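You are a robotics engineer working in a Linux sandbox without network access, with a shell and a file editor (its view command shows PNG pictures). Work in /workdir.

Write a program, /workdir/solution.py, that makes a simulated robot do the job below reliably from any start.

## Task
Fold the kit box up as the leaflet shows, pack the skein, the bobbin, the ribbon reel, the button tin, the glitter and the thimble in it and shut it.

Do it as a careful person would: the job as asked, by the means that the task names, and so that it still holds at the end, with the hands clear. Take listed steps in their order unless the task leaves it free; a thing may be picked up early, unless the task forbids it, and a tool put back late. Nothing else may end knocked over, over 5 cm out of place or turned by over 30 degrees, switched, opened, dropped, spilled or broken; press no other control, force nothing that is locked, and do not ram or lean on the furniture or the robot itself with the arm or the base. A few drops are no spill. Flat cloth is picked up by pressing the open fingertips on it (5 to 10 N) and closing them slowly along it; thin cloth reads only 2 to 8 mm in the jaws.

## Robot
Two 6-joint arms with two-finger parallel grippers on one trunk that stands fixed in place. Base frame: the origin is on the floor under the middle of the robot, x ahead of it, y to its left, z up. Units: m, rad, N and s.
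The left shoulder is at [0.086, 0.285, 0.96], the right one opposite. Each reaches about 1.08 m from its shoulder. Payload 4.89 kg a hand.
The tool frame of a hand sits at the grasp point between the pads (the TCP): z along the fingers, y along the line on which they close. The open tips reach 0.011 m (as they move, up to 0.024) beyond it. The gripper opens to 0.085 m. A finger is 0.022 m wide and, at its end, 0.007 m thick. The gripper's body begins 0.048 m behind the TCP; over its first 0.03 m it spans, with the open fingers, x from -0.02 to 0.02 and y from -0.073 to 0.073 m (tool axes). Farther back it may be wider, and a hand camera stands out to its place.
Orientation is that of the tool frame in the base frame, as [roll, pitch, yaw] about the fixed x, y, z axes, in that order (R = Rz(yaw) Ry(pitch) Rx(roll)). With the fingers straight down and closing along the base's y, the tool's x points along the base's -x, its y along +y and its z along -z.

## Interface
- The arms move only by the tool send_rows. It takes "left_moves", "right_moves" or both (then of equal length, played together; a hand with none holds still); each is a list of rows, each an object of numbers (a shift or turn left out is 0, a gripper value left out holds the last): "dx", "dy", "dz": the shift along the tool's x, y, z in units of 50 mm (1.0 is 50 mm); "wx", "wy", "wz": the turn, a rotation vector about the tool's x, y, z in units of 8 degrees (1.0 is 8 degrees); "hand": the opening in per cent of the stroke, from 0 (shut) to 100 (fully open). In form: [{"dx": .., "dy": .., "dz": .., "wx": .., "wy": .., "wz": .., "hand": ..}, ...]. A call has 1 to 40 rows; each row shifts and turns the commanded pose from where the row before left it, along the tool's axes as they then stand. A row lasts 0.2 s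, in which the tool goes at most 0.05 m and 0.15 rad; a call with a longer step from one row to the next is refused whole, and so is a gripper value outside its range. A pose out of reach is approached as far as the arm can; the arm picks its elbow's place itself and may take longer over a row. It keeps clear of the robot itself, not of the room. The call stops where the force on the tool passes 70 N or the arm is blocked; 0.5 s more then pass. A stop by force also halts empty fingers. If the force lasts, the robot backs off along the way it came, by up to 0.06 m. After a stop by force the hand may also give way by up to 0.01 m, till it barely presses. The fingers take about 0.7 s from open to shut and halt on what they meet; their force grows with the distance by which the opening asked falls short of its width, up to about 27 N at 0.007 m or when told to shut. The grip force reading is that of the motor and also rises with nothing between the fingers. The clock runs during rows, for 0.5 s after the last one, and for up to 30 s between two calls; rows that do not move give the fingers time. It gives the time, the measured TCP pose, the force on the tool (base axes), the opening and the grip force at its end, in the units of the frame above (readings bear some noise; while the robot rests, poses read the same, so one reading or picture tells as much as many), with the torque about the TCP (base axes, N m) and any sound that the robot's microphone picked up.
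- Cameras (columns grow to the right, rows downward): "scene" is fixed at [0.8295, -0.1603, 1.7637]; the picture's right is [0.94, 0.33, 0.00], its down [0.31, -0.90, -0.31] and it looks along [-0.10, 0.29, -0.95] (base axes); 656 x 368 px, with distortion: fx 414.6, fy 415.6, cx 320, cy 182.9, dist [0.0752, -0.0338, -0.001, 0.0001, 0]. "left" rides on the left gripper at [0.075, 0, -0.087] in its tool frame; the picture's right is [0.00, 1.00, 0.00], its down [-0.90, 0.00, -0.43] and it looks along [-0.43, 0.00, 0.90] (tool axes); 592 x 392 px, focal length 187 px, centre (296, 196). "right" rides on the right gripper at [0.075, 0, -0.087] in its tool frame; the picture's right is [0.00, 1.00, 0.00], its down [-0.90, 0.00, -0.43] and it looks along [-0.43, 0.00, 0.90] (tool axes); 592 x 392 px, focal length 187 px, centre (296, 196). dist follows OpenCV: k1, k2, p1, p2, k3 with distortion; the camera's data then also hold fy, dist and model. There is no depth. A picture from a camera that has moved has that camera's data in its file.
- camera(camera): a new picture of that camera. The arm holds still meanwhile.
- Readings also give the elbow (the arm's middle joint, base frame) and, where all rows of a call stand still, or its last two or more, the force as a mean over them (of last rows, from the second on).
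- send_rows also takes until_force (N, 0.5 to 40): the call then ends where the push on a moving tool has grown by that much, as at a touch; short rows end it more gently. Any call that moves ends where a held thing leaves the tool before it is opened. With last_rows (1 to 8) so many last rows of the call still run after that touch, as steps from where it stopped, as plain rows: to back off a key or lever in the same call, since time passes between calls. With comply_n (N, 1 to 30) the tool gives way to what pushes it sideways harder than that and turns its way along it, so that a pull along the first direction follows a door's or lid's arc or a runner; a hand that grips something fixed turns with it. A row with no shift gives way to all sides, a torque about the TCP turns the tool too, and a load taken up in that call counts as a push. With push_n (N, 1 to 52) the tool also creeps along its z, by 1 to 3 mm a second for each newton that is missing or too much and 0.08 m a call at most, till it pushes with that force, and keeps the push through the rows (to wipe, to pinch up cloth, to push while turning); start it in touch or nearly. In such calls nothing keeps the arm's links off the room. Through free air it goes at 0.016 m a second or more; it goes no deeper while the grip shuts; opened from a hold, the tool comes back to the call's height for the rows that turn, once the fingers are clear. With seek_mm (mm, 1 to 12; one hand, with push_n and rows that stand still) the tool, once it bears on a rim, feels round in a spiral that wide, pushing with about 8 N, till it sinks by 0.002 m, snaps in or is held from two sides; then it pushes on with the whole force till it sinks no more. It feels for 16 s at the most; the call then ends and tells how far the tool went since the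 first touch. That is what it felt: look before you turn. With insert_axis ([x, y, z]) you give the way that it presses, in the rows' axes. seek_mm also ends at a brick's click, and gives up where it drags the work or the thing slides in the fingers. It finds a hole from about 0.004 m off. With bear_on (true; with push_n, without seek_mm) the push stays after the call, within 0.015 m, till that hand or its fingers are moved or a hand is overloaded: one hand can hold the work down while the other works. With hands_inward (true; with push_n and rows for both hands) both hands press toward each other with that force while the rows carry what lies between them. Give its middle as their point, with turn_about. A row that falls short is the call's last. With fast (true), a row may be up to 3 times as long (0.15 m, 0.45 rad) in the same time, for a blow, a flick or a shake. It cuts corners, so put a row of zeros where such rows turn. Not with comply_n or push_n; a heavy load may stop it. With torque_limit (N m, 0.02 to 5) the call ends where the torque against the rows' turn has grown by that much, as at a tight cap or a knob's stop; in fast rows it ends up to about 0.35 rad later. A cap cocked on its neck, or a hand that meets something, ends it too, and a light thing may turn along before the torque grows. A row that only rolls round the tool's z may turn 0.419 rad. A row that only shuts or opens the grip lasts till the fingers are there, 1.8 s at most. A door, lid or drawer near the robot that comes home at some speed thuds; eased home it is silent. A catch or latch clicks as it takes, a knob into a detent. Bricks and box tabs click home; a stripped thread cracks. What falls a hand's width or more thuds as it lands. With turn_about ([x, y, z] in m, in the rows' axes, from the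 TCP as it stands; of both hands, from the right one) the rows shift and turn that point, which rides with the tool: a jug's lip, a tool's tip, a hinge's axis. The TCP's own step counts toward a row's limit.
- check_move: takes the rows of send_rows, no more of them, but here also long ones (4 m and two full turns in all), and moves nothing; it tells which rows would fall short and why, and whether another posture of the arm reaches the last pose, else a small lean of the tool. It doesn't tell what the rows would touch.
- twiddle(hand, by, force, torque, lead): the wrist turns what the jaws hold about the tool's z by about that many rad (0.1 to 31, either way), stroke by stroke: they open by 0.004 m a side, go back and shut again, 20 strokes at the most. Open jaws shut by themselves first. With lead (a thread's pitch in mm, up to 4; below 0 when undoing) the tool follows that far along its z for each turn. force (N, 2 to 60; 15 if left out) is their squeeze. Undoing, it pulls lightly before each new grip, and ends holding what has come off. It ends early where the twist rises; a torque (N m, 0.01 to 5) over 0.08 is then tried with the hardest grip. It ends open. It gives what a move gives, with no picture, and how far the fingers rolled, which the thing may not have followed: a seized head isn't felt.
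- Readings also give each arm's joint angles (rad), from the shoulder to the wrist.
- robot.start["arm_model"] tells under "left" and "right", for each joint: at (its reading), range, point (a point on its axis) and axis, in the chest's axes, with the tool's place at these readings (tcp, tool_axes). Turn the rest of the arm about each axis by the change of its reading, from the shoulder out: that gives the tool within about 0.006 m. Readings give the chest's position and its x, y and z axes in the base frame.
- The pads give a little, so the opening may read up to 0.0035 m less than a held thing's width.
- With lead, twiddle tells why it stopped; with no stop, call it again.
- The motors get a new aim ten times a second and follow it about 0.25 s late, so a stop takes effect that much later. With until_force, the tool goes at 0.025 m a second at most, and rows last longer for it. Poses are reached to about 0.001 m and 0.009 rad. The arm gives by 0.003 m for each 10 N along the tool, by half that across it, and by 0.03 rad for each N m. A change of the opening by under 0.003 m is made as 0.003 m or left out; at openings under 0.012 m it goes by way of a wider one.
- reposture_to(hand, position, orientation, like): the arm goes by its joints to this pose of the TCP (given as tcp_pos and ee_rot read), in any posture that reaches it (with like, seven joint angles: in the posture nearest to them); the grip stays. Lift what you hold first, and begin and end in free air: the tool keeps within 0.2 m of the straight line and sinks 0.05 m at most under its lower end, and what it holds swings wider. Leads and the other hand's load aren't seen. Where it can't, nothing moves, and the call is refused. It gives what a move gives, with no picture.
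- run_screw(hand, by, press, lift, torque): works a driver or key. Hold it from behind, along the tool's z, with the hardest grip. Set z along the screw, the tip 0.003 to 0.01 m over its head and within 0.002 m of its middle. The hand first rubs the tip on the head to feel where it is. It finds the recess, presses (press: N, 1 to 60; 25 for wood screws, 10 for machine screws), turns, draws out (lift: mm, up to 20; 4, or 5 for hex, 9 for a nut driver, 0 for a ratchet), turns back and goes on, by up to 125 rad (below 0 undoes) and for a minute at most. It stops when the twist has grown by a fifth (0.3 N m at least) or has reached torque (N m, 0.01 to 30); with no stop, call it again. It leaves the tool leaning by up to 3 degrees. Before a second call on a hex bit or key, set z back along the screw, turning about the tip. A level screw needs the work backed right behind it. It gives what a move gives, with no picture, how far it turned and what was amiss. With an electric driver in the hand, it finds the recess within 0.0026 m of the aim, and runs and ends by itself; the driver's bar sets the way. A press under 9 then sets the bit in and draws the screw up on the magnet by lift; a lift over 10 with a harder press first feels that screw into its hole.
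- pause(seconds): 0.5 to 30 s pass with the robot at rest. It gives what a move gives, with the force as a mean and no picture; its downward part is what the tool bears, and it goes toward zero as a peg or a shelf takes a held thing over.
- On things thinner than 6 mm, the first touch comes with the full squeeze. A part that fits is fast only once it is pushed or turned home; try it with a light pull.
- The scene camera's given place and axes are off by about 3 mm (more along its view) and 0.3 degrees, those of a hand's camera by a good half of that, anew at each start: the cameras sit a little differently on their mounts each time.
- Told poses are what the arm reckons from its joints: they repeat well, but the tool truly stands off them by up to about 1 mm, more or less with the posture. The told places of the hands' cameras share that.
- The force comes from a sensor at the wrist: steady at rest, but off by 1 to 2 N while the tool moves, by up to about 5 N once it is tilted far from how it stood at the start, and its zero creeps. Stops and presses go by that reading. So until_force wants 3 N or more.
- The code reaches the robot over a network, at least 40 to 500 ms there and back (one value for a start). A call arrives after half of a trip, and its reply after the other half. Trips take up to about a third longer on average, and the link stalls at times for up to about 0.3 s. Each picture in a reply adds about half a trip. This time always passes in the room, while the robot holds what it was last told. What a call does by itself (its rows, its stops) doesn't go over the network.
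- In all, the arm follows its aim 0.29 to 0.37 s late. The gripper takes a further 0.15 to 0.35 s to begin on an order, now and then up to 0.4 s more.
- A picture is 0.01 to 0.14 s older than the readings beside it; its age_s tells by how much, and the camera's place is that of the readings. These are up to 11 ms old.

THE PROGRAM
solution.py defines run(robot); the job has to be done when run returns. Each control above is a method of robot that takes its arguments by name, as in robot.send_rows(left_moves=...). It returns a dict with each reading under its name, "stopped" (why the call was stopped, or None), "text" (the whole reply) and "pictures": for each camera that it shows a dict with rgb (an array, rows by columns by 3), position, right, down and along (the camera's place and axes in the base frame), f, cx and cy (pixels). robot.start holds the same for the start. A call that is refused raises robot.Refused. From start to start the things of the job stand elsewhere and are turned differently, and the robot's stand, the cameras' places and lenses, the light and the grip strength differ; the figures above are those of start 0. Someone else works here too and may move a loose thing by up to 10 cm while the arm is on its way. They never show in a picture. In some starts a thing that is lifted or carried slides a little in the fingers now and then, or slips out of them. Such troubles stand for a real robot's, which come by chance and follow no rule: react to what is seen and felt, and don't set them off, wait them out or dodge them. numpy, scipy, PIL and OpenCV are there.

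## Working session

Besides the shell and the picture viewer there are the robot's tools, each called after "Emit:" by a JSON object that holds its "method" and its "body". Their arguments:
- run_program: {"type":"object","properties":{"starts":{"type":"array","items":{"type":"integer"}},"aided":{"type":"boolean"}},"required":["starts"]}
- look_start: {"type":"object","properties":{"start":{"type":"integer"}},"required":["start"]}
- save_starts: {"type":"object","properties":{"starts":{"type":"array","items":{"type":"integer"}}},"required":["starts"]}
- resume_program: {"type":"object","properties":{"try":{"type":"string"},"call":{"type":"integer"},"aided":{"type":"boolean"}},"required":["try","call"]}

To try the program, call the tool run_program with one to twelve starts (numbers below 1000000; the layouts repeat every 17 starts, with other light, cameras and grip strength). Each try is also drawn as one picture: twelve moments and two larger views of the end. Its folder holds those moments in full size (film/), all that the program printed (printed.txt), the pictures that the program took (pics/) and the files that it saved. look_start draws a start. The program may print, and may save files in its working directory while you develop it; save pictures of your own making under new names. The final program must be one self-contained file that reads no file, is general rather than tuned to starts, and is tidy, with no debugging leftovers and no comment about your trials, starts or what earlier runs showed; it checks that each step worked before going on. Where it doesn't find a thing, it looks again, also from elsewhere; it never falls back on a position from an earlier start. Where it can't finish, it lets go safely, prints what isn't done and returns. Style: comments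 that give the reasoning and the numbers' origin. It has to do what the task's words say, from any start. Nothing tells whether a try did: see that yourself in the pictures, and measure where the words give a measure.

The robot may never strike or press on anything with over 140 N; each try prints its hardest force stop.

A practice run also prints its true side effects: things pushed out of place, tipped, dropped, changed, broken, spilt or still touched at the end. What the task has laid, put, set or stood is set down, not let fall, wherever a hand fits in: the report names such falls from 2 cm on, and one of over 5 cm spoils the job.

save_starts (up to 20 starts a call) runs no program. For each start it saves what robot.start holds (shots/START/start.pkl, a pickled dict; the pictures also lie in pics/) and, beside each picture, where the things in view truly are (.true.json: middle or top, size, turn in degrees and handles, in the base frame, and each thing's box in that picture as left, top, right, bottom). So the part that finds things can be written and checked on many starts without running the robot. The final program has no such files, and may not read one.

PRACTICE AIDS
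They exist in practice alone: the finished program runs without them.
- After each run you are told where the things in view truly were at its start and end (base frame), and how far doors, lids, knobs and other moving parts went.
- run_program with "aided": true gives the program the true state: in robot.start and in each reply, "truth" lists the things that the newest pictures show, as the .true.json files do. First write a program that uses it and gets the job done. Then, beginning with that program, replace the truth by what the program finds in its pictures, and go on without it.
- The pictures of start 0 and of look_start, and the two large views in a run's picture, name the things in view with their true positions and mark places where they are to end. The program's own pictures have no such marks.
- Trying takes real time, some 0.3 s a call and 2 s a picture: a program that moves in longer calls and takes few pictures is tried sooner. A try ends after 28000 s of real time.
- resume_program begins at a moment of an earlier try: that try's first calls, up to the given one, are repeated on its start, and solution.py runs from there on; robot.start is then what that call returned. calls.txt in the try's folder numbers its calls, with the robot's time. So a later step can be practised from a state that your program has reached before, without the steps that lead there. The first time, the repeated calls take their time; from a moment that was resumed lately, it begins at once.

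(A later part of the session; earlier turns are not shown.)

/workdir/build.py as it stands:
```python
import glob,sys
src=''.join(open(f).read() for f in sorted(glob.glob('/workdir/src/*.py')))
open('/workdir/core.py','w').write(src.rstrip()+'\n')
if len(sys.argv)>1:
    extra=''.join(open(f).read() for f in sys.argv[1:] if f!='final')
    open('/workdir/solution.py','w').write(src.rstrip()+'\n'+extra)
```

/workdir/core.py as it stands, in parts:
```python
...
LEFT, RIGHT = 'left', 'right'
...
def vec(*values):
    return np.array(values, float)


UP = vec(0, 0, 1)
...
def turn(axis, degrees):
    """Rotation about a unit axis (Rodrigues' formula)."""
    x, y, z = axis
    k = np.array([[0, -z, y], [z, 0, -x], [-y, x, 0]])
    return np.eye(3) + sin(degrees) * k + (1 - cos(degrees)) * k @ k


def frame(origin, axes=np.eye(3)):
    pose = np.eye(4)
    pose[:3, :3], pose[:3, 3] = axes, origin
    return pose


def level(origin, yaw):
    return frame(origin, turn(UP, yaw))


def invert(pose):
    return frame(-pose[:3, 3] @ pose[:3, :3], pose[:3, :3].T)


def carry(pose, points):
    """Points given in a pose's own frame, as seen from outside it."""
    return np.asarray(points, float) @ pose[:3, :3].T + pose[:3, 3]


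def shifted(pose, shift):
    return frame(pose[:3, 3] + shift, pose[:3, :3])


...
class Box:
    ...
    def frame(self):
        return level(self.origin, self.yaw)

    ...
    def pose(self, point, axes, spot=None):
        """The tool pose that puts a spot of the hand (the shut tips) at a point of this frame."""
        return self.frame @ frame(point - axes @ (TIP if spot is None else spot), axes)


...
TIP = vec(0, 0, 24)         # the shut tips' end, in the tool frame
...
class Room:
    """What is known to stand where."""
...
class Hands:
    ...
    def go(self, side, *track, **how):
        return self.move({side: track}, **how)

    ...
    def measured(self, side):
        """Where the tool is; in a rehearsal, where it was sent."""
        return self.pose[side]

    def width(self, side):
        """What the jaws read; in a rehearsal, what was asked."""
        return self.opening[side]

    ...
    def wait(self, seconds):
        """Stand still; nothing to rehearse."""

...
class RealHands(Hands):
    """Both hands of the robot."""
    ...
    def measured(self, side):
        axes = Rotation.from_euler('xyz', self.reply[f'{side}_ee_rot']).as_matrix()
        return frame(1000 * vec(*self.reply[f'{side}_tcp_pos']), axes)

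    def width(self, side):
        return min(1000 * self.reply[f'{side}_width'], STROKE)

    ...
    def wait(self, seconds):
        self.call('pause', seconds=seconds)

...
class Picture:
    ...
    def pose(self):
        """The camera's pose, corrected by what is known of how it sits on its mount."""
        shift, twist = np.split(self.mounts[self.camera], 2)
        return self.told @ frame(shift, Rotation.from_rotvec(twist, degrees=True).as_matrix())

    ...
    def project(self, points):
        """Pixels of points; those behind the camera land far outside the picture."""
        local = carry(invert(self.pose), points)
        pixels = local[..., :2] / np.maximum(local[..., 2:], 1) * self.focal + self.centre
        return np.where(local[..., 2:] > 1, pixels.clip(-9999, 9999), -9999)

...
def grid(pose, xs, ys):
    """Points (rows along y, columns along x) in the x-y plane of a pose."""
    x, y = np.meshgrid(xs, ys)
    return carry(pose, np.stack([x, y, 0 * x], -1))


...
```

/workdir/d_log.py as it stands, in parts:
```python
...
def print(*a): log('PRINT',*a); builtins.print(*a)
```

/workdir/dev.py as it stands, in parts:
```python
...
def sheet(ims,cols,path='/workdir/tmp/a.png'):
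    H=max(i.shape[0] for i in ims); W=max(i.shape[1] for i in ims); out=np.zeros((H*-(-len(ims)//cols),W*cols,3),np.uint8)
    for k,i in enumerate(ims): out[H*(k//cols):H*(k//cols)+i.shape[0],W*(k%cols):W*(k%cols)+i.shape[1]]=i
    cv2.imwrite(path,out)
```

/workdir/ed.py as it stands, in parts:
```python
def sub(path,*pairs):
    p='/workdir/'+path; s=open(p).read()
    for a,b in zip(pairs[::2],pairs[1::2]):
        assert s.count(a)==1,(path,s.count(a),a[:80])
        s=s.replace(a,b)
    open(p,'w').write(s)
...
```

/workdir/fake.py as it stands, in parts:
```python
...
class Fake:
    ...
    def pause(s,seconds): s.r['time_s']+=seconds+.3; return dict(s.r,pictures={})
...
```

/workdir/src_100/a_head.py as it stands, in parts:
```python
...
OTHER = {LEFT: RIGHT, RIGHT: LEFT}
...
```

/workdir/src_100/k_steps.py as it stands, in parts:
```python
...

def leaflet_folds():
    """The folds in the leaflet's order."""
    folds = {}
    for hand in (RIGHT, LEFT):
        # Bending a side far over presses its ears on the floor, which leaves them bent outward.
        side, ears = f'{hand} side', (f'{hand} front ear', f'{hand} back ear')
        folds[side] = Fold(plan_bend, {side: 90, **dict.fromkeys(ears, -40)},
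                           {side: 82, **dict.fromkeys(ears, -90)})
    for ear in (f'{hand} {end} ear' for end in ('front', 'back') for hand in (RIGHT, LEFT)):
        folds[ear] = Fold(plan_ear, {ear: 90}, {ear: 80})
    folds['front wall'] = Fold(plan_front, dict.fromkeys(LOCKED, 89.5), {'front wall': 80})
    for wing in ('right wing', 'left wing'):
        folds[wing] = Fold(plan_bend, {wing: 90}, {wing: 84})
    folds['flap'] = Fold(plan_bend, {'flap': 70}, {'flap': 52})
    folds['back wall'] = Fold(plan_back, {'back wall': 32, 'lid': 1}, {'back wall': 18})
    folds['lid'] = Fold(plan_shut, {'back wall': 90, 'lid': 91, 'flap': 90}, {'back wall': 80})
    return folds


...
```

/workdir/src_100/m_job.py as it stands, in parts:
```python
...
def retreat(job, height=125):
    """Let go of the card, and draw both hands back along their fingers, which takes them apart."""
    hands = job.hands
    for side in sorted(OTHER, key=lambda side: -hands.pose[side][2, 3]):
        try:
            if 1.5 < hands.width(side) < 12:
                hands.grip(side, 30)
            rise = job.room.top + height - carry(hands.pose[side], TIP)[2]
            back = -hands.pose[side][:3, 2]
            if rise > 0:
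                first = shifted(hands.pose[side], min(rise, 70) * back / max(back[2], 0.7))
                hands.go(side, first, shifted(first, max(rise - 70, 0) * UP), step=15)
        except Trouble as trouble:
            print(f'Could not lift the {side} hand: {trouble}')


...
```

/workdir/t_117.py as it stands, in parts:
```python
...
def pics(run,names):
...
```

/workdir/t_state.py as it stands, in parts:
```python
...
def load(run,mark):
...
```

```bash
cd /workdir && cat > d_x.py <<'E'

def run(robot):
    class R:
        Refused=robot.Refused
        start=robot.pause(seconds=0.5) if 'left_tcp_pos' not in robot.start else robot.start
        def __getattr__(s,k): return getattr(robot,k)
    h=RealHands(R(),Room()); np.set_printoptions(suppress=True,precision=1)
    def show(t): print(t,carry(h.measured(LEFT),TIP),vec(*h.reply['left_ft_force']),'w%.1f g%.0f'%(h.width(LEFT),h.reply['left_grip_force']),(h.reply.get('stopped') or '')[:200])
    home=h.pose[LEFT]; rng=np.random.default_rng(1)
    for i in range(30):
        top=shifted(home,vec(*rng.uniform(-2,2,2)*(i>0),0))
        try:
            if i: h.go(LEFT,shifted(top,20*UP),top)
            h.go(LEFT,shifted(top,-(6.5+rng.uniform(-1,1)*(i>0))*UP),step=1.05)
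        except Trouble as t:
            show(i); print(h.reply['text'][:900]); h.wait(1); show('after'); continue
        if i<4: show(i)
    h.go(LEFT,shifted(top,20*UP))
E
python build.py d_x.py; python - <<'E'
import cv2,os,numpy as np
os.chdir('/workdir'); ims=[]
for run in ['runs/100_start%d'%k for k in (120,121,123,127,128)]:
    names=sorted(n[:-4] for n in os.listdir(f'{run}/pics') if n.endswith('png'))
    i=max(k for k,n in enumerate(names) if 'scene' in n)
    im=cv2.imread(f'{run}/pics/{names[i-11]}.png')[20:320,120:470].copy()
    cv2.putText(im,run[-3:]+' '+names[i-11],(4,16),0,0.55,(255,0,0),2); ims.append(im)
ims.append(ims[0]*0)
cv2.imwrite('tmp/a.png',np.vstack([np.hstack(ims[k:k+3]) for k in range(0,len(ims),3)]))
E
```

```text
(no output)
```

View /workdir/tmp/a.png

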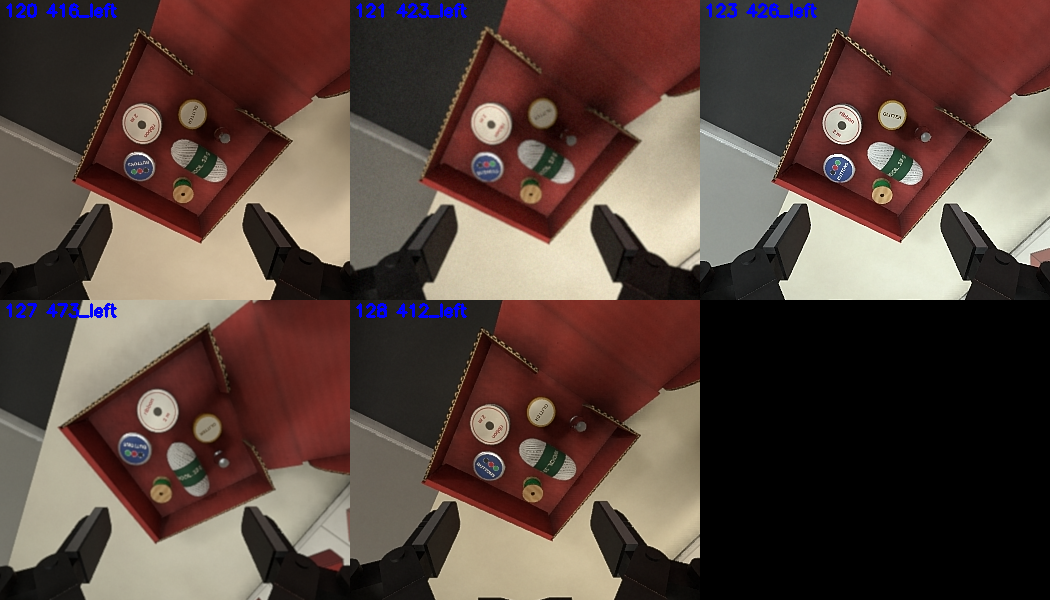

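Emit:
{"method": "resume_program", "body": {"try": "100_start127", "call": 233}}

```text
start 127: the program ran to its end; ended at 565 s after 60 calls; force stops 0; side effects: kit box lid is still touched; picture: runs/102_start127/film.png
truly, at the start (base frame, m): kit box middle [0.616, 0.268, 0.741], turned 91.0 degrees; skein middle [1.084, 0.242, 0.756], turned 80.0 degrees; kit box inside top [0.614, 0.268, 0.743], turned 91.0 degrees; bobbin middle [0.939, 0.374, 0.753], turned 124.0 degrees; ribbon reel middle [0.933, 0.205, 0.749], turned -120.0 degrees; button tin middle [1.009, 0.428, 0.75], turned -68.0 degrees; glitter middle [0.91, 0.278, 0.752], turned -23.0 degrees; thimble middle [0.889, 0.368, 0.751], turned 43.0 degrees; leaflet middle [0.755, 0.626, 0.873], turned 9.0 degrees; kit box right side middle [0.613, 0.385, 0.741], turned to 0.0 degrees (shut 90.0, open 0.0); kit box right back ear middle [0.502, 0.382, 0.741], turned to 0.0 degrees (shut 90.0, open 0.0); kit box right front ear middle [0.726, 0.387, 0.741], turned to -0.0 degrees (shut 90.0, open 0.0); kit box left side middle [0.618, 0.151, 0.741], turned to 0.0 degrees (shut 90.0, open 0.0); kit box left front ear middle [0.731, 0.153, 0.741], turned to -0.0 degrees (shut 90.0, open 0.0); kit box left back ear middle [0.507, 0.149, 0.741], turned to 0.0 degrees (shut 90.0, open 0.0); kit box right lid wing middle [0.391, 0.37, 0.741], turned to 0.0 degrees (shut 90.0, open 0.0)
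truly, at the end (base frame, m): kit box middle [0.673, 0.255, 0.742], turned 60.0 degrees; skein middle [1.084, 0.242, 0.756], turned 80.0 degrees; bobbin middle [0.939, 0.374, 0.753], turned 124.0 degrees; ribbon reel middle [0.933, 0.205, 0.749], turned -120.0 degrees; button tin middle [1.009, 0.428, 0.75], turned -68.0 degrees; glitter middle [0.91, 0.278, 0.752], turned -23.0 degrees; thimble middle [0.889, 0.368, 0.751], turned 43.0 degrees; kit box lid middle [0.483, 0.364, 0.741], turned to 0.1 degrees (shut 90.0, open 0.0); kit box lid flap middle [0.394, 0.415, 0.742], turned to 0.2 degrees (shut 90.0, open 0.0); kit box left lid wing middle [0.436, 0.29, 0.761], turned to 89.2 degrees (shut 90.0, open 0.0); kit box back wall middle [0.575, 0.311, 0.741], turned to -0.1 degrees (shut 90.0, open 0.0); kit box right lid wing middle [0.523, 0.44, 0.761], turned to 91.8 degrees (shut 90.0, open 0.0); kit box left back ear middle [0.571, 0.241, 0.767], turned to 92.7 degrees (shut 90.0, open 0.0); kit box right back ear middle [0.633, 0.35, 0.767], turned to 92.3 degrees (shut 90.0, open 0.0); kit box left side middle [0.627, 0.175, 0.767], turned to 89.9 degrees (shut 90.0, open 0.0); kit box right side middle [0.718, 0.334, 0.767], turned to 89.9 degrees (shut 90.0, open 0.0)
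truly, parts that move: kit box right side turns from 90 (shut) to 0 (open) degrees: 0 at the start, 0 to 89.9 on the way, 89.9 at the end; kit box right back ear turns from 90 (shut) to 0 (open) degrees: 0 at the start, 0 to 92.4 on the way, 92.3 at the end; kit box right front ear turns from 90 (shut) to 0 (open) degrees: -0 at the start, -0 to -0 on the way, -0 at the end; kit box left side turns from 90 (shut) to 0 (open) degrees: 0 at the start, 0 to 89.9 on the way, 89.9 at the end; kit box left front ear turns from 90 (shut) to 0 (open) degrees: -0 at the start, -0 to -0 on the way, -0 at the end; kit box left back ear turns from 90 (shut) to 0 (open) degrees: 0 at the start, 0 to 92.8 on the way, 92.7 at the end; kit box right lid wing turns from 90 (shut) to 0 (open) degrees: 0 at the start, 0 to 91.8 on the way, 91.8 at the end; kit box lid turns from 90 (shut) to 0 (open) degrees: 0.1 at the start, 0.1 to 0.1 on the way, 0.1 at the end
0 [368.6 451.2 739.9] [ 0.9 -1.4  5.1] w0.0 g19 
1 [370.8 450.5 740. ] [ 0.4 -0.5  1.5] w0.0 g19 
2 [370.1 451.2 739.9] [1.4 0.  1.3] w0.0 g19 
3 [366.6 452.7 739.9] [ 1.4 -0.1  1.8] w0.0 g20
```

```bash
cd /workdir && python build.py final && cmp solution.py solution_100.py; cat src/a_head.py src/c_arm.py src/f_room.py src/g_things.py
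```

```text
"""Fold a flat card kit box, pack six craft things in it and shut it.

The job, in the leaflet's order: sides, ears, front wall rolled over into its slots, lid wings
and tuck flap, back wall, the six things, lid.  One hand pins the card while the other bends it.

Every step is written once, as a script of tool poses.  The script is first rehearsed on a model
of the arms and the room, for each way of sharing it between the hands; the best way is played,
and a picture then tells whether the step took.

Lengths are in mm, angles in degrees and forces in N.  Poses are 4 x 4 matrices in the robot's
base frame.  The box has its own frame: the origin is on the table under the middle of its floor,
u runs to the front wall, v to the left of u and z up.
"""
import collections
import copy
import functools
import itertools
import math
import re

import cv2
import numpy as np
from numpy.lib.stride_tricks import sliding_window_view
from scipy.spatial.transform import Rotation

LEFT, RIGHT = 'left', 'right'
OTHER = {LEFT: RIGHT, RIGHT: LEFT}


class Trouble(Exception):
    """A step did not go as it should; the text says how."""


class NoWay(Trouble):
    """The arms cannot make a move, or not without hitting something."""


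# ---------------------------------------------------------------------------------------------
# Geometry
# ---------------------------------------------------------------------------------------------

def vec(*values):
    return np.array(values, float)


UP = vec(0, 0, 1)


def sin(degrees):
    return math.sin(math.radians(degrees))


def cos(degrees):
    return math.cos(math.radians(degrees))


def wrap(degrees):
    return (degrees + 180) % 360 - 180


def heading(degrees):
    return vec(cos(degrees), sin(degrees), 0)


def azimuth(direction):
    return math.degrees(math.atan2(direction[1], direction[0]))


def norm(vectors):
    return np.linalg.norm(vectors, axis=-1)


def dot(a, b):
    return (a * b).sum(-1)


def turn(axis, degrees):
    """Rotation about a unit axis (Rodrigues' formula)."""
    x, y, z = axis
    k = np.array([[0, -z, y], [z, 0, -x], [-y, x, 0]])
    return np.eye(3) + sin(degrees) * k + (1 - cos(degrees)) * k @ k


def frame(origin, axes=np.eye(3)):
    pose = np.eye(4)
    pose[:3, :3], pose[:3, 3] = axes, origin
    return pose


def level(origin, yaw):
    return frame(origin, turn(UP, yaw))


def invert(pose):
    return frame(-pose[:3, 3] @ pose[:3, :3], pose[:3, :3].T)


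def carry(pose, points):
    """Points given in a pose's own frame, as seen from outside it."""
    return np.asarray(points, float) @ pose[:3, :3].T + pose[:3, 3]


def shifted(pose, shift):
    return frame(pose[:3, 3] + shift, pose[:3, :3])


def apart(a, b):
    """Distance and angle between two poses."""
    cosine = (np.trace(a[:3, :3].T @ b[:3, :3]) - 1) / 2
    return norm(a[:3, 3] - b[:3, 3]), math.degrees(math.acos(np.clip(cosine, -1, 1)))


def between(a, b, count):
    """`count` poses in even steps from a (left out) to b."""
    share = np.arange(1, count + 1)[:, None] / count
    twist = Rotation.from_matrix(a[:3, :3].T @ b[:3, :3]).as_rotvec()
    poses = np.tile(np.eye(4), (count, 1, 1))
    poses[:, :3, :3] = a[:3, :3] @ Rotation.from_rotvec(share * twist).as_matrix()
    poses[:, :3, 3] = a[:3, 3] + share * (b[:3, 3] - a[:3, 3])
    return poses


def span(first, last, step):
    """Even steps of at most `step` from first to last, both included."""
    return np.linspace(first, last, max(1, math.ceil(abs(last - first) / step)) + 1)


def tool(camera, lean_to=0, lean=0):
    """Tool axes: fingers down, the camera toward one azimuth, the wrist leaning toward another."""
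    x = heading(camera)
    return turn(heading(lean_to + 90), lean) @ np.column_stack([x, np.cross(-UP, x), -UP])


class Solid:
    """A block with half sizes `half`, grown sideways by `radius` (so also a standing cylinder)."""

    def __init__(self, pose, half, radius=0):
        self.inverse, self.half, self.radius = invert(pose), vec(*half), radius

    def distance(self, points):
        out = np.maximum(np.abs(carry(self.inverse, points)) - self.half, 0)
        side = np.maximum(np.hypot(out[..., 0], out[..., 1]) - self.radius, 0)
        return np.hypot(side, out[..., 2])


# ---------------------------------------------------------------------------------------------
# The arms: inverse kinematics, and a body of spheres to keep them off things
# ---------------------------------------------------------------------------------------------

# From the arm_model that the robot gives; the left arm is the right one's mirror image.
SHOULDER = vec(60, -420, 960)
UPPER_ARM, FOREARM, WRIST_LINK, WRIST_OFFSET, WRIST_TO_TCP = 425, 392, 100, 134, 242
JOINT_LOW = vec(-2.967, -1.658, 0.035, -1.152, -2.967, -3.054)
JOINT_HIGH = vec(2.967, 1.955, 2.862, 4.765, 2.967, 3.054)
# Kept free at the joint stops (rad); most at the elbow, which gets slow and soft near straight.
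JOINT_SPARE = vec(0.1, 0.1, 0.15, 0.1, 0.1, 0.1)

STROKE = 85                 # the jaws' full opening
TIP = vec(0, 0, 24)         # the shut tips' end, in the tool frame
PAD_X, PAD_Y = 11, 7.5      # half the shut tips' width and thickness


def reach(opening):
    """How far the tips stand beyond the TCP: they swing on links 57.5 long."""
    return 24 - 57.2 + np.sqrt(57.5 ** 2 - (opening / 2 - 5.5) ** 2)


class Posture:
    """The joint angles and link places of an arm, elbow up, for a row of tool poses."""

    def __init__(self, side, poses):
        self.poses = poses = np.reshape(poses, (-1, 4, 4))
        self.mirror = mirror = vec(1, -1 if side == LEFT else 1, 1)
        x, z = poses[:, :3, 0] * mirror, poses[:, :3, 2] * mirror
        centre = poses[:, :3, 3] * mirror - WRIST_TO_TCP * z - SHOULDER
        spread = np.maximum(norm(centre[:, :2]), WRIST_OFFSET)
        pan = np.arctan2(centre[:, 1], centre[:, 0]) - np.arcsin(WRIST_OFFSET / spread)
        ahead = np.column_stack([np.cos(pan), np.sin(pan), 0 * pan])
        self.across = np.column_stack([-ahead[:, 1], ahead[:, 0], 0 * pan])
        link = np.cross(z, self.across)
        sine = np.maximum(norm(link), 1e-6)
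        self.link = link = link / sine[:, None]
        self.wrist = centre - WRIST_LINK * link - WRIST_OFFSET * self.across
        far, high = dot(self.wrist, ahead), self.wrist[:, 2]
        cosine = (far ** 2 + high ** 2 - UPPER_ARM ** 2 - FOREARM ** 2) / (2 * UPPER_ARM * FOREARM)
        bend = np.arccos(np.clip(cosine, -1, 1))
        lift = np.arctan2(far, high) - np.arctan2(FOREARM * np.sin(bend),
                                                  UPPER_ARM + FOREARM * np.cos(bend))
        self.elbow = UPPER_ARM * (ahead * np.sin(lift)[:, None] + UP * np.cos(lift)[:, None])
        self.joints = np.column_stack([
            pan, lift, bend, lift + bend + np.arctan2(link[:, 2], dot(link, ahead)),
            np.arctan2(sine, dot(z, self.across)),
            np.arctan2(dot(np.cross(x, link), z), -dot(link, x))])
        room = np.minimum(self.joints - JOINT_LOW, JOINT_HIGH - self.joints)
        self.spare = (room / JOINT_SPARE).min(1)    # 1 or more where all joints have their spare

    def smooth(self):
        """False where the last joint would have to pass its stop from one pose to the next."""
        return np.abs(np.diff(self.joints[:, 5])).max(initial=0) < math.pi

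    def rolled_to(self, roll):
        """The same poses, turned about the fingers till the last joint reads `roll`."""
        by = (roll - self.joints[:, 5]) * self.mirror[1]
        poses = self.poses.copy()
        poses[:, :3, :3] = poses[:, :3, :3] @ Rotation.from_rotvec(by[:, None] * UP).as_matrix()
        return poses

    def spheres(self, opening):
        """Centres (pose, sphere, 3) of the spheres of the hand and then of the links."""
        hand = hand_spheres(np.broadcast_to(opening, len(self.poses)))
        hand = hand @ self.poses[:, :3, :3].transpose(0, 2, 1) + self.poses[:, None, :3, 3]
        parts = np.stack([self.elbow, self.wrist, self.across, self.link], axis=1)
        links = (LINK_SPHERES[:, :4] @ parts + SHOULDER) * self.mirror
        return np.concatenate([hand, links], axis=1)


def finger_spheres():
    """Spheres of both fingers, from the gripper's outline: x, y, z and radius when shut, and the
    share of the tips' motion that each one follows."""
    rows = [(5.5, 3, 18, 6.5, 1), (5.5, 3, 7, 6.5, 1), (5.5, 3.5, -6, 7.5, 1),   # pad
            (4, 12, -23, 12, 1),                                                 # its carrier
            (6, 31, -38, 13, 0.75), (6, 48, -56, 14, 0.35), (0, 46, -74, 18, 0.2),  # outer link
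            (10, 12, -40, 11, 0.5)]                                              # inner link
    return np.array([(x * i, y * j, z, r, share) for x, y, z, r, share in rows
                     for i in ((1, -1) if x else (1,)) for j in (1, -1)], float)


FINGER_SPHERES = finger_spheres()
# Palm, body and wrist along the tool's z, then the camera and its bracket.
BODY_SPHERES = np.array([(0, -20, -70, 24), (0, 20, -70, 24), (0, 0, -102, 42), (0, 0, -135, 42),
                         (0, 0, -170, 43), (0, 0, -205, 43), (0, 0, -255, 45),
                         (50, 0, -112, 24), (80, -8, -102, 24), (80, 8, -102, 24)], float)
# Shares of (elbow, wrist, across, wrist link) that lead from the shoulder to each centre, and
# its radius: shoulder, upper arm, elbow, forearm, and the two wrist housings.
LINK_SPHERES = np.array(
    [(0, 0, 0, 0, 75), (0, 0, 150, 0, 68)]
    + [(s, 0, 138, 0, 55) for s in (0.2, 0.4, 0.6, 0.8)]
    + [(1, 0, across, 0, 64) for across in (20, 85, 150)]
    + [(1 - s, s, 7, 0, 45) for s in np.linspace(0.15, 0.88, 7)]
    + [(0, 1, across, 0, 45) for across in (-10, 40, 85)]
    + [(0, 1, 134, along, 45) for along in (-10, 45, 105)], float)
RADII = np.concatenate([FINGER_SPHERES[:, 3], BODY_SPHERES[:, 3], LINK_SPHERES[:, 4]])
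PADS = 16                                           # the first so many spheres: pads and carriers
HAND = len(FINGER_SPHERES) + len(BODY_SPHERES)      # the first so many: the whole hand


def hand_spheres(openings):
    """Centres of the hand's spheres in the tool frame, for each opening."""
    fingers = np.tile(FINGER_SPHERES[:, :3], (len(openings), 1, 1))
    follows = FINGER_SPHERES[:, 4]
    fingers[..., 1] += np.sign(FINGER_SPHERES[:, 1]) * follows * openings[:, None] / 2
    fingers[..., 2] += follows * (reach(openings)[:, None] - TIP[2])
    return np.concatenate([fingers, np.tile(BODY_SPHERES[:, :3], (len(openings), 1, 1))], axis=1)


def sphere_gaps(a, a_radii, b, b_radii):
    """Gaps (pose, sphere of a, sphere of b) between two sets of spheres."""
    squares = dot(a, a)[..., None] + dot(b, b)[..., None, :] - 2 * a @ np.swapaxes(b, -1, -2)
    return np.sqrt(np.maximum(squares, 0)) - a_radii[:, None] - b_radii


# ---------------------------------------------------------------------------------------------
# Finding the table and the leaflet
# ---------------------------------------------------------------------------------------------

def best_place(score, middle, yaw, far, wide):
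    """The level frame that scores best within `far` of `middle` and `wide` of `yaw`, on ever finer
    grids.  score(origins, axes, step) rates many origins for one turn."""
    step = 18
    while step > 0.5:
        offsets = span(-far, far, step)
        origins = grid(frame(middle), offsets, offsets).reshape(-1, 3)
        best = -np.inf
        for angle in yaw + span(-wide, wide, step / 4):
            scores = score(origins, turn(UP, angle), step)
            if scores.max() > best:
                best, found = scores.max(), (origins[scores.argmax()], angle)
        (middle, yaw), far, wide, step = found, 2 * step, step / 2, step / 2
    return level(middle, yaw), best


def mean_seen(pictures, values):
    """For each row, the mean over its points of what the pictures that show them give.
    values(picture) returns them, and how clear the view of each is."""
    pairs = [values(picture) for picture in pictures]
    total = sum(value * clear for value, clear in pairs)
    return (total / np.maximum(sum(clear for _, clear in pairs), 1)).mean(1)


def find_table(pictures, box):
    """The table's near right corner, from the fall in brightness over its near and right edge.
    The blank lies roughly along the table with its lid toward the robot."""
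    edge = np.array([(x, 0, 0, 0, 1, 0) for x in span(20, 700, 40)]
                    + [(0, y, 0, 1, 0, 0) for y in span(20, 660, 40)])
    # The brightest channel makes the red card as bright as the table.
    light = {picture: np.log(picture.rgb.max(2) + 15) for picture in pictures}

    def score(origins, axes, step):
        def fall(picture):
            inner, outer = (picture.project(origins[:, None] + (edge[:, :3] + way * edge[:, 3:])
                                            @ axes.T) for way in vec(1, -1) * max(step, 1.5))
            value = sample(light[picture], inner) - sample(light[picture], outer)
            clear = sample(picture.clear, inner) * sample(picture.clear, outer)
            return value.clip(-0.6, 0.6), clear
        return mean_seen(pictures, fall)

    return best_place(score, carry(box.frame, (-400, -200, 0)), box.yaw, 330, 45)[0]


# The middles of the leaflet's eleven drawings, and bare paper between and around them: x along the
# foot from its middle, y up the board.
DRAWINGS = [(-153, 219), (-53, 225), (49, 224), (148, 224), (-152, 140), (-51, 141), (50, 140),
            (152, 137), (-152, 51), (-25, 51), (128, 46)]
BARE_PAPER = [(-103, 200), (-2, 200), (99, 200), (-205, 180), (205, 180), (-100, 100), (0, 100),
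              (100, 100), (-92, 20), (62, 50), (195, 50), (-205, 90), (0, 280), (-150, 275)]


def find_leaflet(pictures, box):
    """The leaflet's frame, from the pattern of its red drawings; None if that is not seen."""
    points = np.insert(np.array(DRAWINGS + BARE_PAPER, float), 2, 0, axis=1)
    points = points @ turn((1, 0, 0), 90 - LEAFLET_LEAN).T
    sign = np.repeat([1, -1], [len(DRAWINGS), len(BARE_PAPER)])
    ink = {}
    for picture in pictures:
        # Blurred by about 14 on the board, a drawing is reddest at its middle.
        blur = 14 * picture.focal[0] / max(norm(picture.pose[:3, 3] - box.origin), 350)
        red = np.clip((picture.redness - 0.06) / 0.08, 0, 1) * picture.clear
        ink[picture] = (2 * cv2.GaussianBlur(red, (0, 0), blur)
                        / np.maximum(cv2.GaussianBlur(picture.clear, (0, 0), blur), 0.1) - 1)

    def score(origins, axes, step):
        def match(picture):
            pixels = picture.project(origins[:, None] + points @ axes.T)
            return sign * sample(ink[picture], pixels), sample(picture.clear, pixels)
        return mean_seen(pictures, match)

    leaflet, match = best_place(score, box.origin, 0, 560, 180)
    return leaflet if match > 0.55 else None


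# ---------------------------------------------------------------------------------------------
< truncated lines 342-343 >
...-------

# Length, width and height of each, in the order of packing; all but the skein stand on end.
SIZES = {'skein': (81, 35, 32), 'bobbin': (28, 28, 27), 'ribbon reel': (46, 46, 19),
         'button tin': (42, 42, 21), 'glitter': (32, 32, 24), 'thimble': (20, 20, 22)}
# The angle of its axis from upright, at first and then as it may land after a slip: on its side,
# upside down or, being long enough, leaning on a wall.
TIPS = {name: (90, 45) if name == 'skein' else (0, 90, 180) for name in SIZES}

# Paints, read off close pictures: red, green and blue in per cent of the table's brightness, and
# the share of the ground's colour that a shiny face mirrors.
GROUND, MIRROR, STEEL, GLEAM = (0, 0, 0, 1), (0, 0, 0, 0.75), (80, 83, 90, 0), (40, 44, 54, 0.5)
WHITE, COOL, BAND = (133, 133, 137, 0), (124, 129, 140, 0), (43, 62, 53, 0)
WOOD, THREAD, HOLE = (107, 89, 67, 0), (10, 35, 15, 0), (50, 45, 40, 0)
RIBBON, PRINT, BLUE, GOLD = (50, 17, 17, 0), (125, 105, 108, 0), (45, 54, 88, 0), (93, 76, 38, 0)
SHADED, SATIN = (35, 36, 38, 0.45), (70, 22, 25, 0)     # white that faces sideways; lit ribbon
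MOTLEY = (45, 54, 88, -0.05)    # a share below zero marks print that is left out of comparisons
SHINE = (134, 134, 138, 0)      # a highlight: a spot on the thimble's dome, or a streak on its side

# Each thing is round about one axis.  Its profile lists rims on that axis: how far along it, the
# radius, and the paint of the band that leads there.
PROFILES = {
    'skein': [(0, 3, COOL), (3, 8, COOL), (11, 14, COOL), (25, 17, COOL), (56, 17, BAND),
              (70, 14, COOL), (78, 8, COOL), (81, 3, COOL)],
    'bobbin': [(0, 3, HOLE), (0, 14, WOOD), (2.5, 14, WOOD), (2.5, 12, WOOD), (24.5, 12, THREAD),
               (24.5, 14, WOOD), (27, 14, WOOD), (27, 2.5, WOOD), (27, 0, HOLE)],
    'ribbon reel': [(0, 23, COOL), (1, 21, COOL), (18, 21, RIBBON), (19, 23, WHITE),
                    (19, 21.5, WHITE), (19, 19.5, PRINT), (19, 5, WHITE), (19, 0, HOLE)],
    'button tin': [(0, 20, STEEL), (19, 21, MIRROR), (21, 20, STEEL), (21, 18, WHITE),
                   (21, 13, BLUE), (21, 0, MOTLEY)],
    'glitter': [(0, 15.5, GOLD), (24, 16, GOLD), (24, 13.5, GOLD), (24, 0, WHITE)],
    'thimble': [(0, 9.5, MIRROR), (17, 7, MIRROR), (21, 5, STEEL), (22, 0, STEEL),
                (15, 3.5, SHINE)],
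    # Lying down, a thing has its ends in the shade, and its side catches the lamp.
    'lying ribbon reel': [(0, 23, SHADED), (1.5, 23, WHITE), (1.5, 21, SHADED), (17.5, 21, SATIN),
                          (17.5, 23, SHADED), (19, 23, WHITE), (19, 21.5, WHITE), (19, 0, SHADED)],
    'lying button tin': [(0, 20, MIRROR), (21, 21, GLEAM), (21, 20, STEEL), (21, 0, MIRROR)],
    'lying glitter': [(0, 15.5, MIRROR), (24, 16, GOLD), (24, 15, GOLD), (24, 0, MIRROR)],
    'lying thimble': [(0, 9.5, MIRROR), (17, 7.5, MIRROR), (22, 2.5, MIRROR), (2, 2.3, SHINE)]}
RING = np.array([heading(angle) for angle in range(0, 360, 15)])


class Thing:
    """One of the six things.  Its frame is level and under its middle; its axis tips toward x."""

    def __init__(self, name, pose, tip, stripes=7):
        self.name, self.frame, self.tip, self.lies = name, pose, tip, 0 < tip < 180
        self.length, self.width, self.height = SIZES[name]
        # Lying, the tin mirrors the lamps in stripes along its axis.
        self.stripes = stripes if self.lies and name == 'button tin' else 1
        if tip == 45:
            self.length = self.height = self.width + (self.length - self.width) * sin(tip)
        elif self.lies and name != 'skein':
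            self.length, self.height = max(self.height, self.width), self.width

    def middle(self):
        return self.frame[:3, 3] + UP * self.height / 2

    def solid(self):
        return Solid(shifted(self.frame, UP * self.height / 2),
                     ((self.length - self.width) / 2, 0, self.height / 2), self.width / 2)

    def moved(self, pose):
        thing = copy.copy(self)
        thing.frame = pose
        return thing

    def turned(self, angles):
        return [self.moved(self.frame @ level(0 * UP, angle)) for angle in angles]

    def outline(self, poses):
        """Points round its foot and along the middle of that, for each of these poses."""
        along = span(-1, 1, 0.5)[:, None, None] * vec((self.length - self.width) / 2, 0, 0)
        ring = np.vstack([RING[1::2] * self.width / 2, 0 * UP])
        points = np.unique((along + ring).reshape(-1, 3), axis=0)
        return points @ poses[:, :3, :3].transpose(0, 2, 1) + poses[:, None, :3, 3]

    def drawn(self, eye, cell):
        """Its paints as seen from `eye` on the level through its middle, at `cell` a pixel.  Its
        middle is the picture's."""
        lying = self.lies and PROFILES.get('lying ' + self.name)
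        heights, radii, paints = zip(*(lying or PROFILES[self.name]))
        heights = vec(*heights) - max(heights) / 2
        axes = self.frame[:3, :3] @ turn((0, 1, 0), self.tip)
        rims = (vec(*radii)[:, None, None] * RING + heights[:, None, None] * UP) @ axes.T
        eye = eye - self.middle()
        flat = (eye + (rims - eye) * eye[2] / (eye[2] - rims[..., 2:]))[..., :2] / cell
        size = 2 * math.ceil(np.abs(flat).max() + 7 / cell) + 1
        # Painted three times too large, for smooth edges.  Bands far from the eye come first, of
        # those on one face the outer ones, and a highlight last.
        image = np.full((3 * size, 3 * size, 4), GROUND, np.float32)
        corners = np.round(16 * (3 * flat + 1.5 * size - 0.5)).astype(np.int32)
        bands = [[max(i - 1, 0), i] for i in range(len(paints))]
        bands.sort(key=lambda band: (paints[band[1]] == SHINE,
                                     -abs(heights[band] - eye @ axes[:, 2]).min(),
                                     -max(radii[i] for i in band)))
        for band in bands:
            hull = cv2.convexHull(corners[band].reshape(-1, 2))
            cv2.fillConvexPoly(image, hull, paints[band[1]], shift=4)
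        return cv2.resize(image, (size, size), interpolation=cv2.INTER_AREA)


def level_view(room, picture, points):
    """The colours that a picture shows at a level grid of points, and where the table, the box's
    card and the floor should be behind these.  Elsewhere arms, leaflet or box hide them."""
    eye, pixels = picture.pose[:3, 3], picture.project(points)
    rays, clear = points - eye, sample(picture.clear, pixels) > 0.9
    table = room.inside(eye + rays * (room.top - eye[2]) / rays[..., 2:]) > 3.5
    start, along = carry(invert(room.board()), eye), rays @ room.board()[:3, :3]
    far = -start[2] / np.where(along[..., 2:] == 0, 1e-9, along[..., 2:])
    on_board = (start + far * along)[..., :2] - (0, LEAFLET_SIZE[1] / 2)
    clear &= (far[..., 0] < 0) | (np.abs(on_board) > LEAFLET_SIZE / 2 + 5).any(-1)
    card = np.zeros_like(clear)
    if clear.any() and norm(points.mean((0, 1)) - room.box.origin) < 450:
        skip = round(3 / norm(points[0, 1] - points[0, 0]))     # a ray for every 3 will do
        rays = rays[skip // 2::skip, skip // 2::skip]
        depths = cast(room.box.panel_frames(), eye, rays.reshape(-1, 3))[1].reshape(rays.shape[:2])
        clear &= cv2.resize(np.float32(depths > 1), clear.shape) > 0.9
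        card = cv2.resize(np.float32(depths < np.inf), clear.shape) > 0.5
    return sample(picture.rgb, pixels), clear & table & ~card, clear & card, clear & ~table & ~card


def levelled(view, table, card, floor, cell):
    """A view with the colour of its main ground where it is hidden; and the same with the other
    grounds given that colour too, or their edges would pass for a thing's."""
    main, minor = sorted((table, card), key=np.sum, reverse=True)
    ground = np.median(view[main], axis=0)
    view = np.where((table | card | floor)[..., None], view, ground)
    plain = view.copy()
    for other in (minor, floor):
        if other.any():
            # The colour tells how much of that ground there is: all over the motley floor, and
            # else within 3.5 of where the ground should end, as the box is known no better.  Mere
            # darkness hardly counts for that, since it may be a shadow.
            step = np.median(view[other], axis=0) - ground
            tint = step - 0.96 * ground * (step @ ground) / (ground @ ground + 1)
            inside, outside = (cell * cv2.distanceTransform(np.uint8(part), cv2.DIST_L2, 3) > 3.5
                               for part in (other, ~other))
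            shares = np.clip(dot(plain - ground, tint) / (step @ tint + 1), inside & minor, 1.3)
            plain -= (shares * ~outside)[..., None] * step
    return view, plain


def likeness(thing, picture, room, shifts):
    """How well a picture shows a thing if it is shifted along x (columns) and y (rows), and how
    much that counts.

    The thing's drawing is fitted to the picture, on a ground of any colour and in any light, which
    may differ from stripe to stripe.  The likeness is the share that this explains of what bare
    ground would leave unexplained.
    """
    eye, middle, cell = picture.pose[:3, 3], thing.middle(), shifts[1] - shifts[0]
    pixel = norm(eye - middle) / picture.focal[0]
    # Views that are coarser than 3.5 a pixel or flatter than 30 degrees tell too little.
    if pixel > 3.5 or eye[2] - middle[2] < max(0.5 * norm(eye - middle), 60):
        return 0, 0
    paints = thing.drawn(eye, cell)
    half = len(paints) // 2
    offsets = shifts[0] + cell * np.arange(-half, len(shifts) + half)
    view, table, card, floor = level_view(room, picture, grid(frame(middle), offsets, offsets))
    if not (table | card).any():
        return 0, 0
    # The thing and 5 of ground round it are compared.
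    window = cell * cv2.distanceTransform(np.uint8(paints[..., 3] > 0.9), cv2.DIST_L2, 3) <= 5
    window &= paints[..., 3] > -0.02
    paints = cv2.GaussianBlur(paints, (0, 0), math.hypot(1, 0.8 * pixel) / cell)[window].T
    # Brightness counts for 0.3 only against colour, as the arms' shadows change it.  The tin is as
    # bright as what it mirrors, so for 0.1 there.
    tone = np.float32(np.eye(3) - (0.9 if thing.name == 'button tin' else 0.7) / 3)
    places, count = np.argwhere(window)[:, ::-1] - half, thing.stripes
    across = np.floor(count * (cell * places @ thing.frame[:2, 1] / thing.width + 0.5))
    stripes = across.clip(0, count - 1) == np.arange(count)[:, None]

    def patches(image):
        """The window's colours for each shift."""
        image = cv2.GaussianBlur(np.float32(image) @ tone, (0, 0), 1 / cell)
        return sliding_window_view(image, window.shape, (0, 1))[..., window]

    def unexplained(colours, ground, *own):
        shading = [*np.eye(3)[..., None] * ground, *places.T, *stripes[1:]]
        parts = [*shading, *own]
        basis, scales = np.linalg.qr(np.reshape(np.broadcast_arrays(*parts), (len(parts), -1)).T)
        colours = colours.reshape(*colours.shape[:2], -1)
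        fit = colours @ np.float32(basis * np.sign(scales.diagonal()))
        fit[..., len(shading):] = fit[..., len(shading):].clip(0)   # light is never negative
        return dot(colours, colours) - dot(fit, fit)

    colours, plain = map(patches, levelled(view, table, card, floor, cell))
    colours = colours + (plain - colours) * paints[3]
    bare = unexplained(plain, 1)
    # Glare and overexposure make the paints paler.
    paler = [tone @ (paints[:3] + glare * (1 - paints[3])) for glare in (0, 100)]
    left = np.minimum(*(unexplained(colours, paints[3], *stripes[:, None] * own) for own in paler))
    share = (bare - left) / (bare + 1.5 * colours[0, 0].size)   # 1.5 is the square of the grain
    seen = sliding_window_view(table | card | floor, window.shape)[..., window].mean(-1)
    return share.clip(0), np.interp(seen, (0.65, 0.9), (0, 1)) * min(1, (1.7 / pixel) ** 2)


# A thing, its mean likeness there, and how many good views of that place the mean is worth.
Match = collections.namedtuple('Match', 'thing likeness views')


def best_match(room, guesses, pictures, shifts):
    """The best Match among guesses at one thing, each shifted over a grid."""
    solids = room.fixed_solids() + [thing.solid() for name, thing in room.things.items()
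                                    if name != guesses[0].name]
    best = Match(guesses[0], -1, 0)
    for guess in guesses:
        points = grid(frame(guess.middle()), shifts, shifts)
        gaps = np.min([solid.distance(points) for solid in solids], axis=0) - guess.width / 2
        # The box may stand out over the table's edge.
        in_box = np.abs(carry(invert(room.box.frame), points)).max(-1) < HALF_U
        free = (gaps > -6) & ((room.inside(points) > 0) | in_box)
        pairs = [likeness(guess, picture, room, shifts) for picture in pictures if free.any()]
        views = free * sum(weight for _, weight in pairs)
        means = free * sum(share * weight for share, weight in pairs) / np.maximum(views, 1)
        if means.max() > best.likeness:
            at = np.unravel_index(means.argmax(), means.shape)
            thing = guess.moved(shifted(guess.frame, points[at] - guess.middle()))
            best = Match(thing, means[at], views[at])
    return best


def match_near(room, thing, pictures):
    """The best Match within 8 of where a thing is taken to be."""
    match = best_match(room, thing.turned(span(-15, 15, 3) if thing.lies else [0]), pictures,
                       span(-8, 8, 1))
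    if thing.stripes == 1:
        return match
    # Stripes fit so freely that they tell its place only to 18, and not how it is turned.
    plain = Thing(thing.name, match.thing.frame, thing.tip, stripes=1)
    exact = best_match(room, plain.turned(span(-90, 90, 7.5)), pictures, span(-18, 18, 1.5))
    return match._replace(thing=thing.moved(exact.thing.frame))


def match_far(room, name, pictures, middle, far, tipped=True):
    """The best Match within `far` of `middle`.  A thing is drawn anew for each square of 100, as it
    is seen from another angle there.  That first search is coarse enough to be fooled by an edge,
    so its three best squares are looked at closely."""
    offsets = np.arange(50 - far, far, 100)
    spots, matches = grid(frame(vec(*middle[:2], room.top)), offsets, offsets).reshape(-1, 3), []
    for tip in TIPS[name] if tipped else TIPS[name][:1]:
        # The flat skein is the same from both ends.
        turns = range(0, 180, 20) if tip == 90 and name == 'skein' else range(0, 360, 30)
        turns = turns if tip % 180 else [0]
        rough = [best_match(room, [Thing(name, level(spot, angle), tip) for angle in turns],
                            pictures, span(-50, 50, 3.2)) for spot in spots]
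        rough.sort(key=lambda match: -match.likeness)
        matches += [match_near(room, match.thing, pictures) for match in rough[:3]]
    # A thing is taken to be tipped only if that fits clearly better.
    return max(matches, key=lambda match: match.likeness + 0.1 * (match.thing.tip == TIPS[name][0]))
```

```bash
cd /workdir && ls -t tmp | head -40 | tr '\n' ' '; ls tmp | grep -i leaf; ls pics | head
```

```text
a.png b.png f1.png base2.txt tin88.pkl m2.txt m4.txt m1.txt m3.txt o2.txt o1.txt base1.txt f79.png f81.png f2.png odd2.pkl up.pkl odd.pkl m.png tin.pkl o1 seg.txt src_A o2 res.pkl cases.pkl g_things_old.py k_steps_catch.py j_fold_catch.py src_046 open8.pkl open7.pkl open6.pkl open16.pkl open5.pkl open15.pkl open4.pkl open14.pkl open13.pkl open3.pkl 
```

```bash
cd /workdir && export OMP_NUM_THREADS=1 OPENBLAS_NUM_THREADS=1 && cat > t_leaf2.py <<'E'
from dev import *
import os
from t_117 import pics
best=[]
run='100_start124'
L=level(vec(0,0,740),0)
R=Room()
for run,(x,y,yaw) in (('100_start124',(895,31,-51)),('100_start126',(920,66,-43)),('100_start129',(1032,-46,-39)),('100_start122',(575,493,1)),('100_start119',(735,502,2))):
    B=level(vec(x,y,873),yaw)@frame(vec(0,0,0),turn((1,0,0),62))
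    pts=grid(B,np.linspace(-215,215,1290),np.linspace(155,-155,930))
    for n in sorted(os.listdir(f'runs/{run}/pics')):
        if not n.endswith('json') or 'scene' in n: continue
        c=json.load(open(f'runs/{run}/pics/{n}')); P=frame(1000*vec(*c['position']),np.column_stack([c['right'],c['down'],c['along']]))
        loc=carry(invert(P),pts[[0,0,-1,-1],[0,-1,-1,0]]); 
        if loc[:,2].min()<30: continue
        px=loc[:,:2]/loc[:,2:]*c['f']+(296,196)
        ok=cv2.intersectConvexConvex(np.float32(px),np.float32([(0,0),(592,0),(592,260),(0,260)]))[0]
        a=abs(cv2.contourArea(np.float32(px)))
        best.append((ok*(ok/a)**2,run,n[:-5],pts))
best.sort(key=lambda b:-b[0]); ims=[]
for s,run,n,pts in best[:1]:
    print(s,run,n); p=pics(run,[n])[0]; ims.append(np.clip(cv2.remap(p.rgb,np.float32(p.project(pts)),None,cv2.INTER_CUBIC),0,255).astype(np.uint8)[:,:,::-1])
sheet(ims,1)
E
python t_leaf2.py
```

```text
20059.228525720962 100_start119 000_left
```

View /workdir/tmp/a.png

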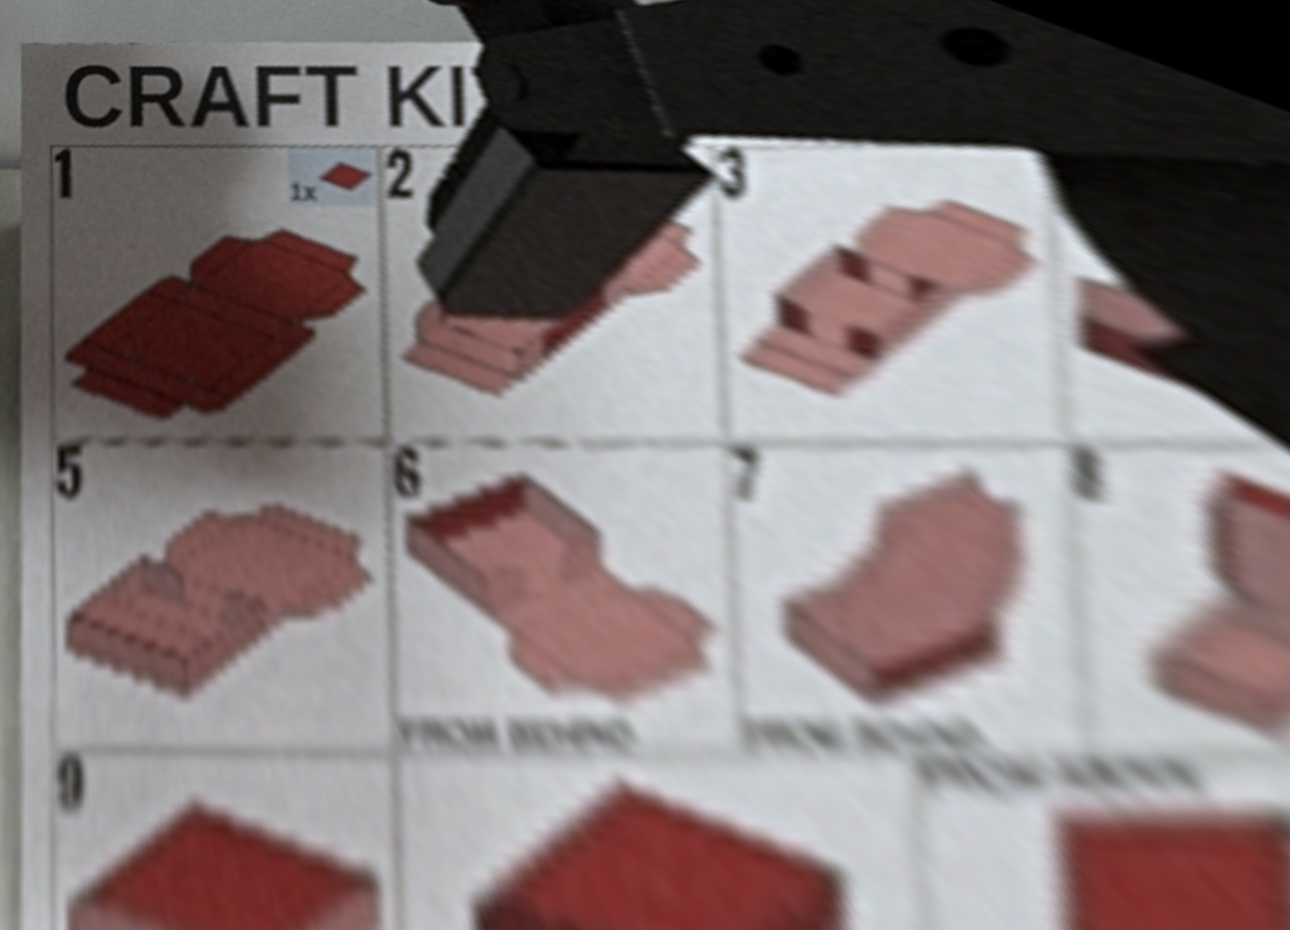

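```bash
cd /workdir && cat > e.py <<'E'
from ed import *
sub('src/a_head.py',"""The job, in the leaflet's order: sides, ears, front wall rolled over into its slots, lid wings
and tuck flap, back wall, the six things, lid.  One hand pins the card while the other bends it.
""","""The job: sides, ears, front wall rolled over into its slots, lid wings and tuck flap, back wall,
the six things, lid.  One hand pins the card while the other bends it.  The folds follow the
leaflet, except that wings and flap are creased just before the back wall rises and not just after:
they keep their bend only if the lid is pinned flat on the table meanwhile.
""")
sub('src/k_steps.py',"""def leaflet_folds():
    \"\"\"The folds in the leaflet's order.\"\"\"
""","""def leaflet_folds():
    \"\"\"The leaflet's folds, in the order in which they are made.\"\"\"
""")
sub('src/m_job.py',"""    for side in sorted(OTHER, key=lambda side: -hands.pose[side][2, 3]):
""","""    # The higher hand first; and twice over, as a force stop at one hand also halts the other.
    for side in 2 * sorted(OTHER, key=lambda side: -hands.pose[side][2, 3]):
""","            if rise > 0:\n","            if rise > 1:\n")
E
python e.py && awk 'length>100' src/*.py; python build.py final && python -c "import ast;ast.parse(open('solution.py').read())" && diff solution.py solution_100.py; grep -nE "truth|open\(|pickle|\.json|start ?[0-9]|trial run|earlier|debug|TODO" solution.py; cp -r src src_103 && cp solution.py solution_103.py
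```

```text
3,6c3,4
< The job: sides, ears, front wall rolled over into its slots, lid wings and tuck flap, back wall,
< the six things, lid.  One hand pins the card while the other bends it.  The folds follow the
< leaflet, except that wings and flap are creased just before the back wall rises and not just after:
< they keep their bend only if the lid is pinned flat on the table meanwhile.
---
> The job, in the leaflet's order: sides, ears, front wall rolled over into its slots, lid wings
> and tuck flap, back wall, the six things, lid.  One hand pins the card while the other bends it.
2209c2207
<     """The leaflet's folds, in the order in which they are made."""
---
>     """The folds in the leaflet's order."""
2679,2680c2677
<     # The higher hand first; and twice over, as a force stop at one hand also halts the other.
<     for side in 2 * sorted(OTHER, key=lambda side: -hands.pose[side][2, 3]):
---
>     for side in sorted(OTHER, key=lambda side: -hands.pose[side][2, 3]):
2686c2683
<             if rise > 1:
---
>             if rise > 0:
```

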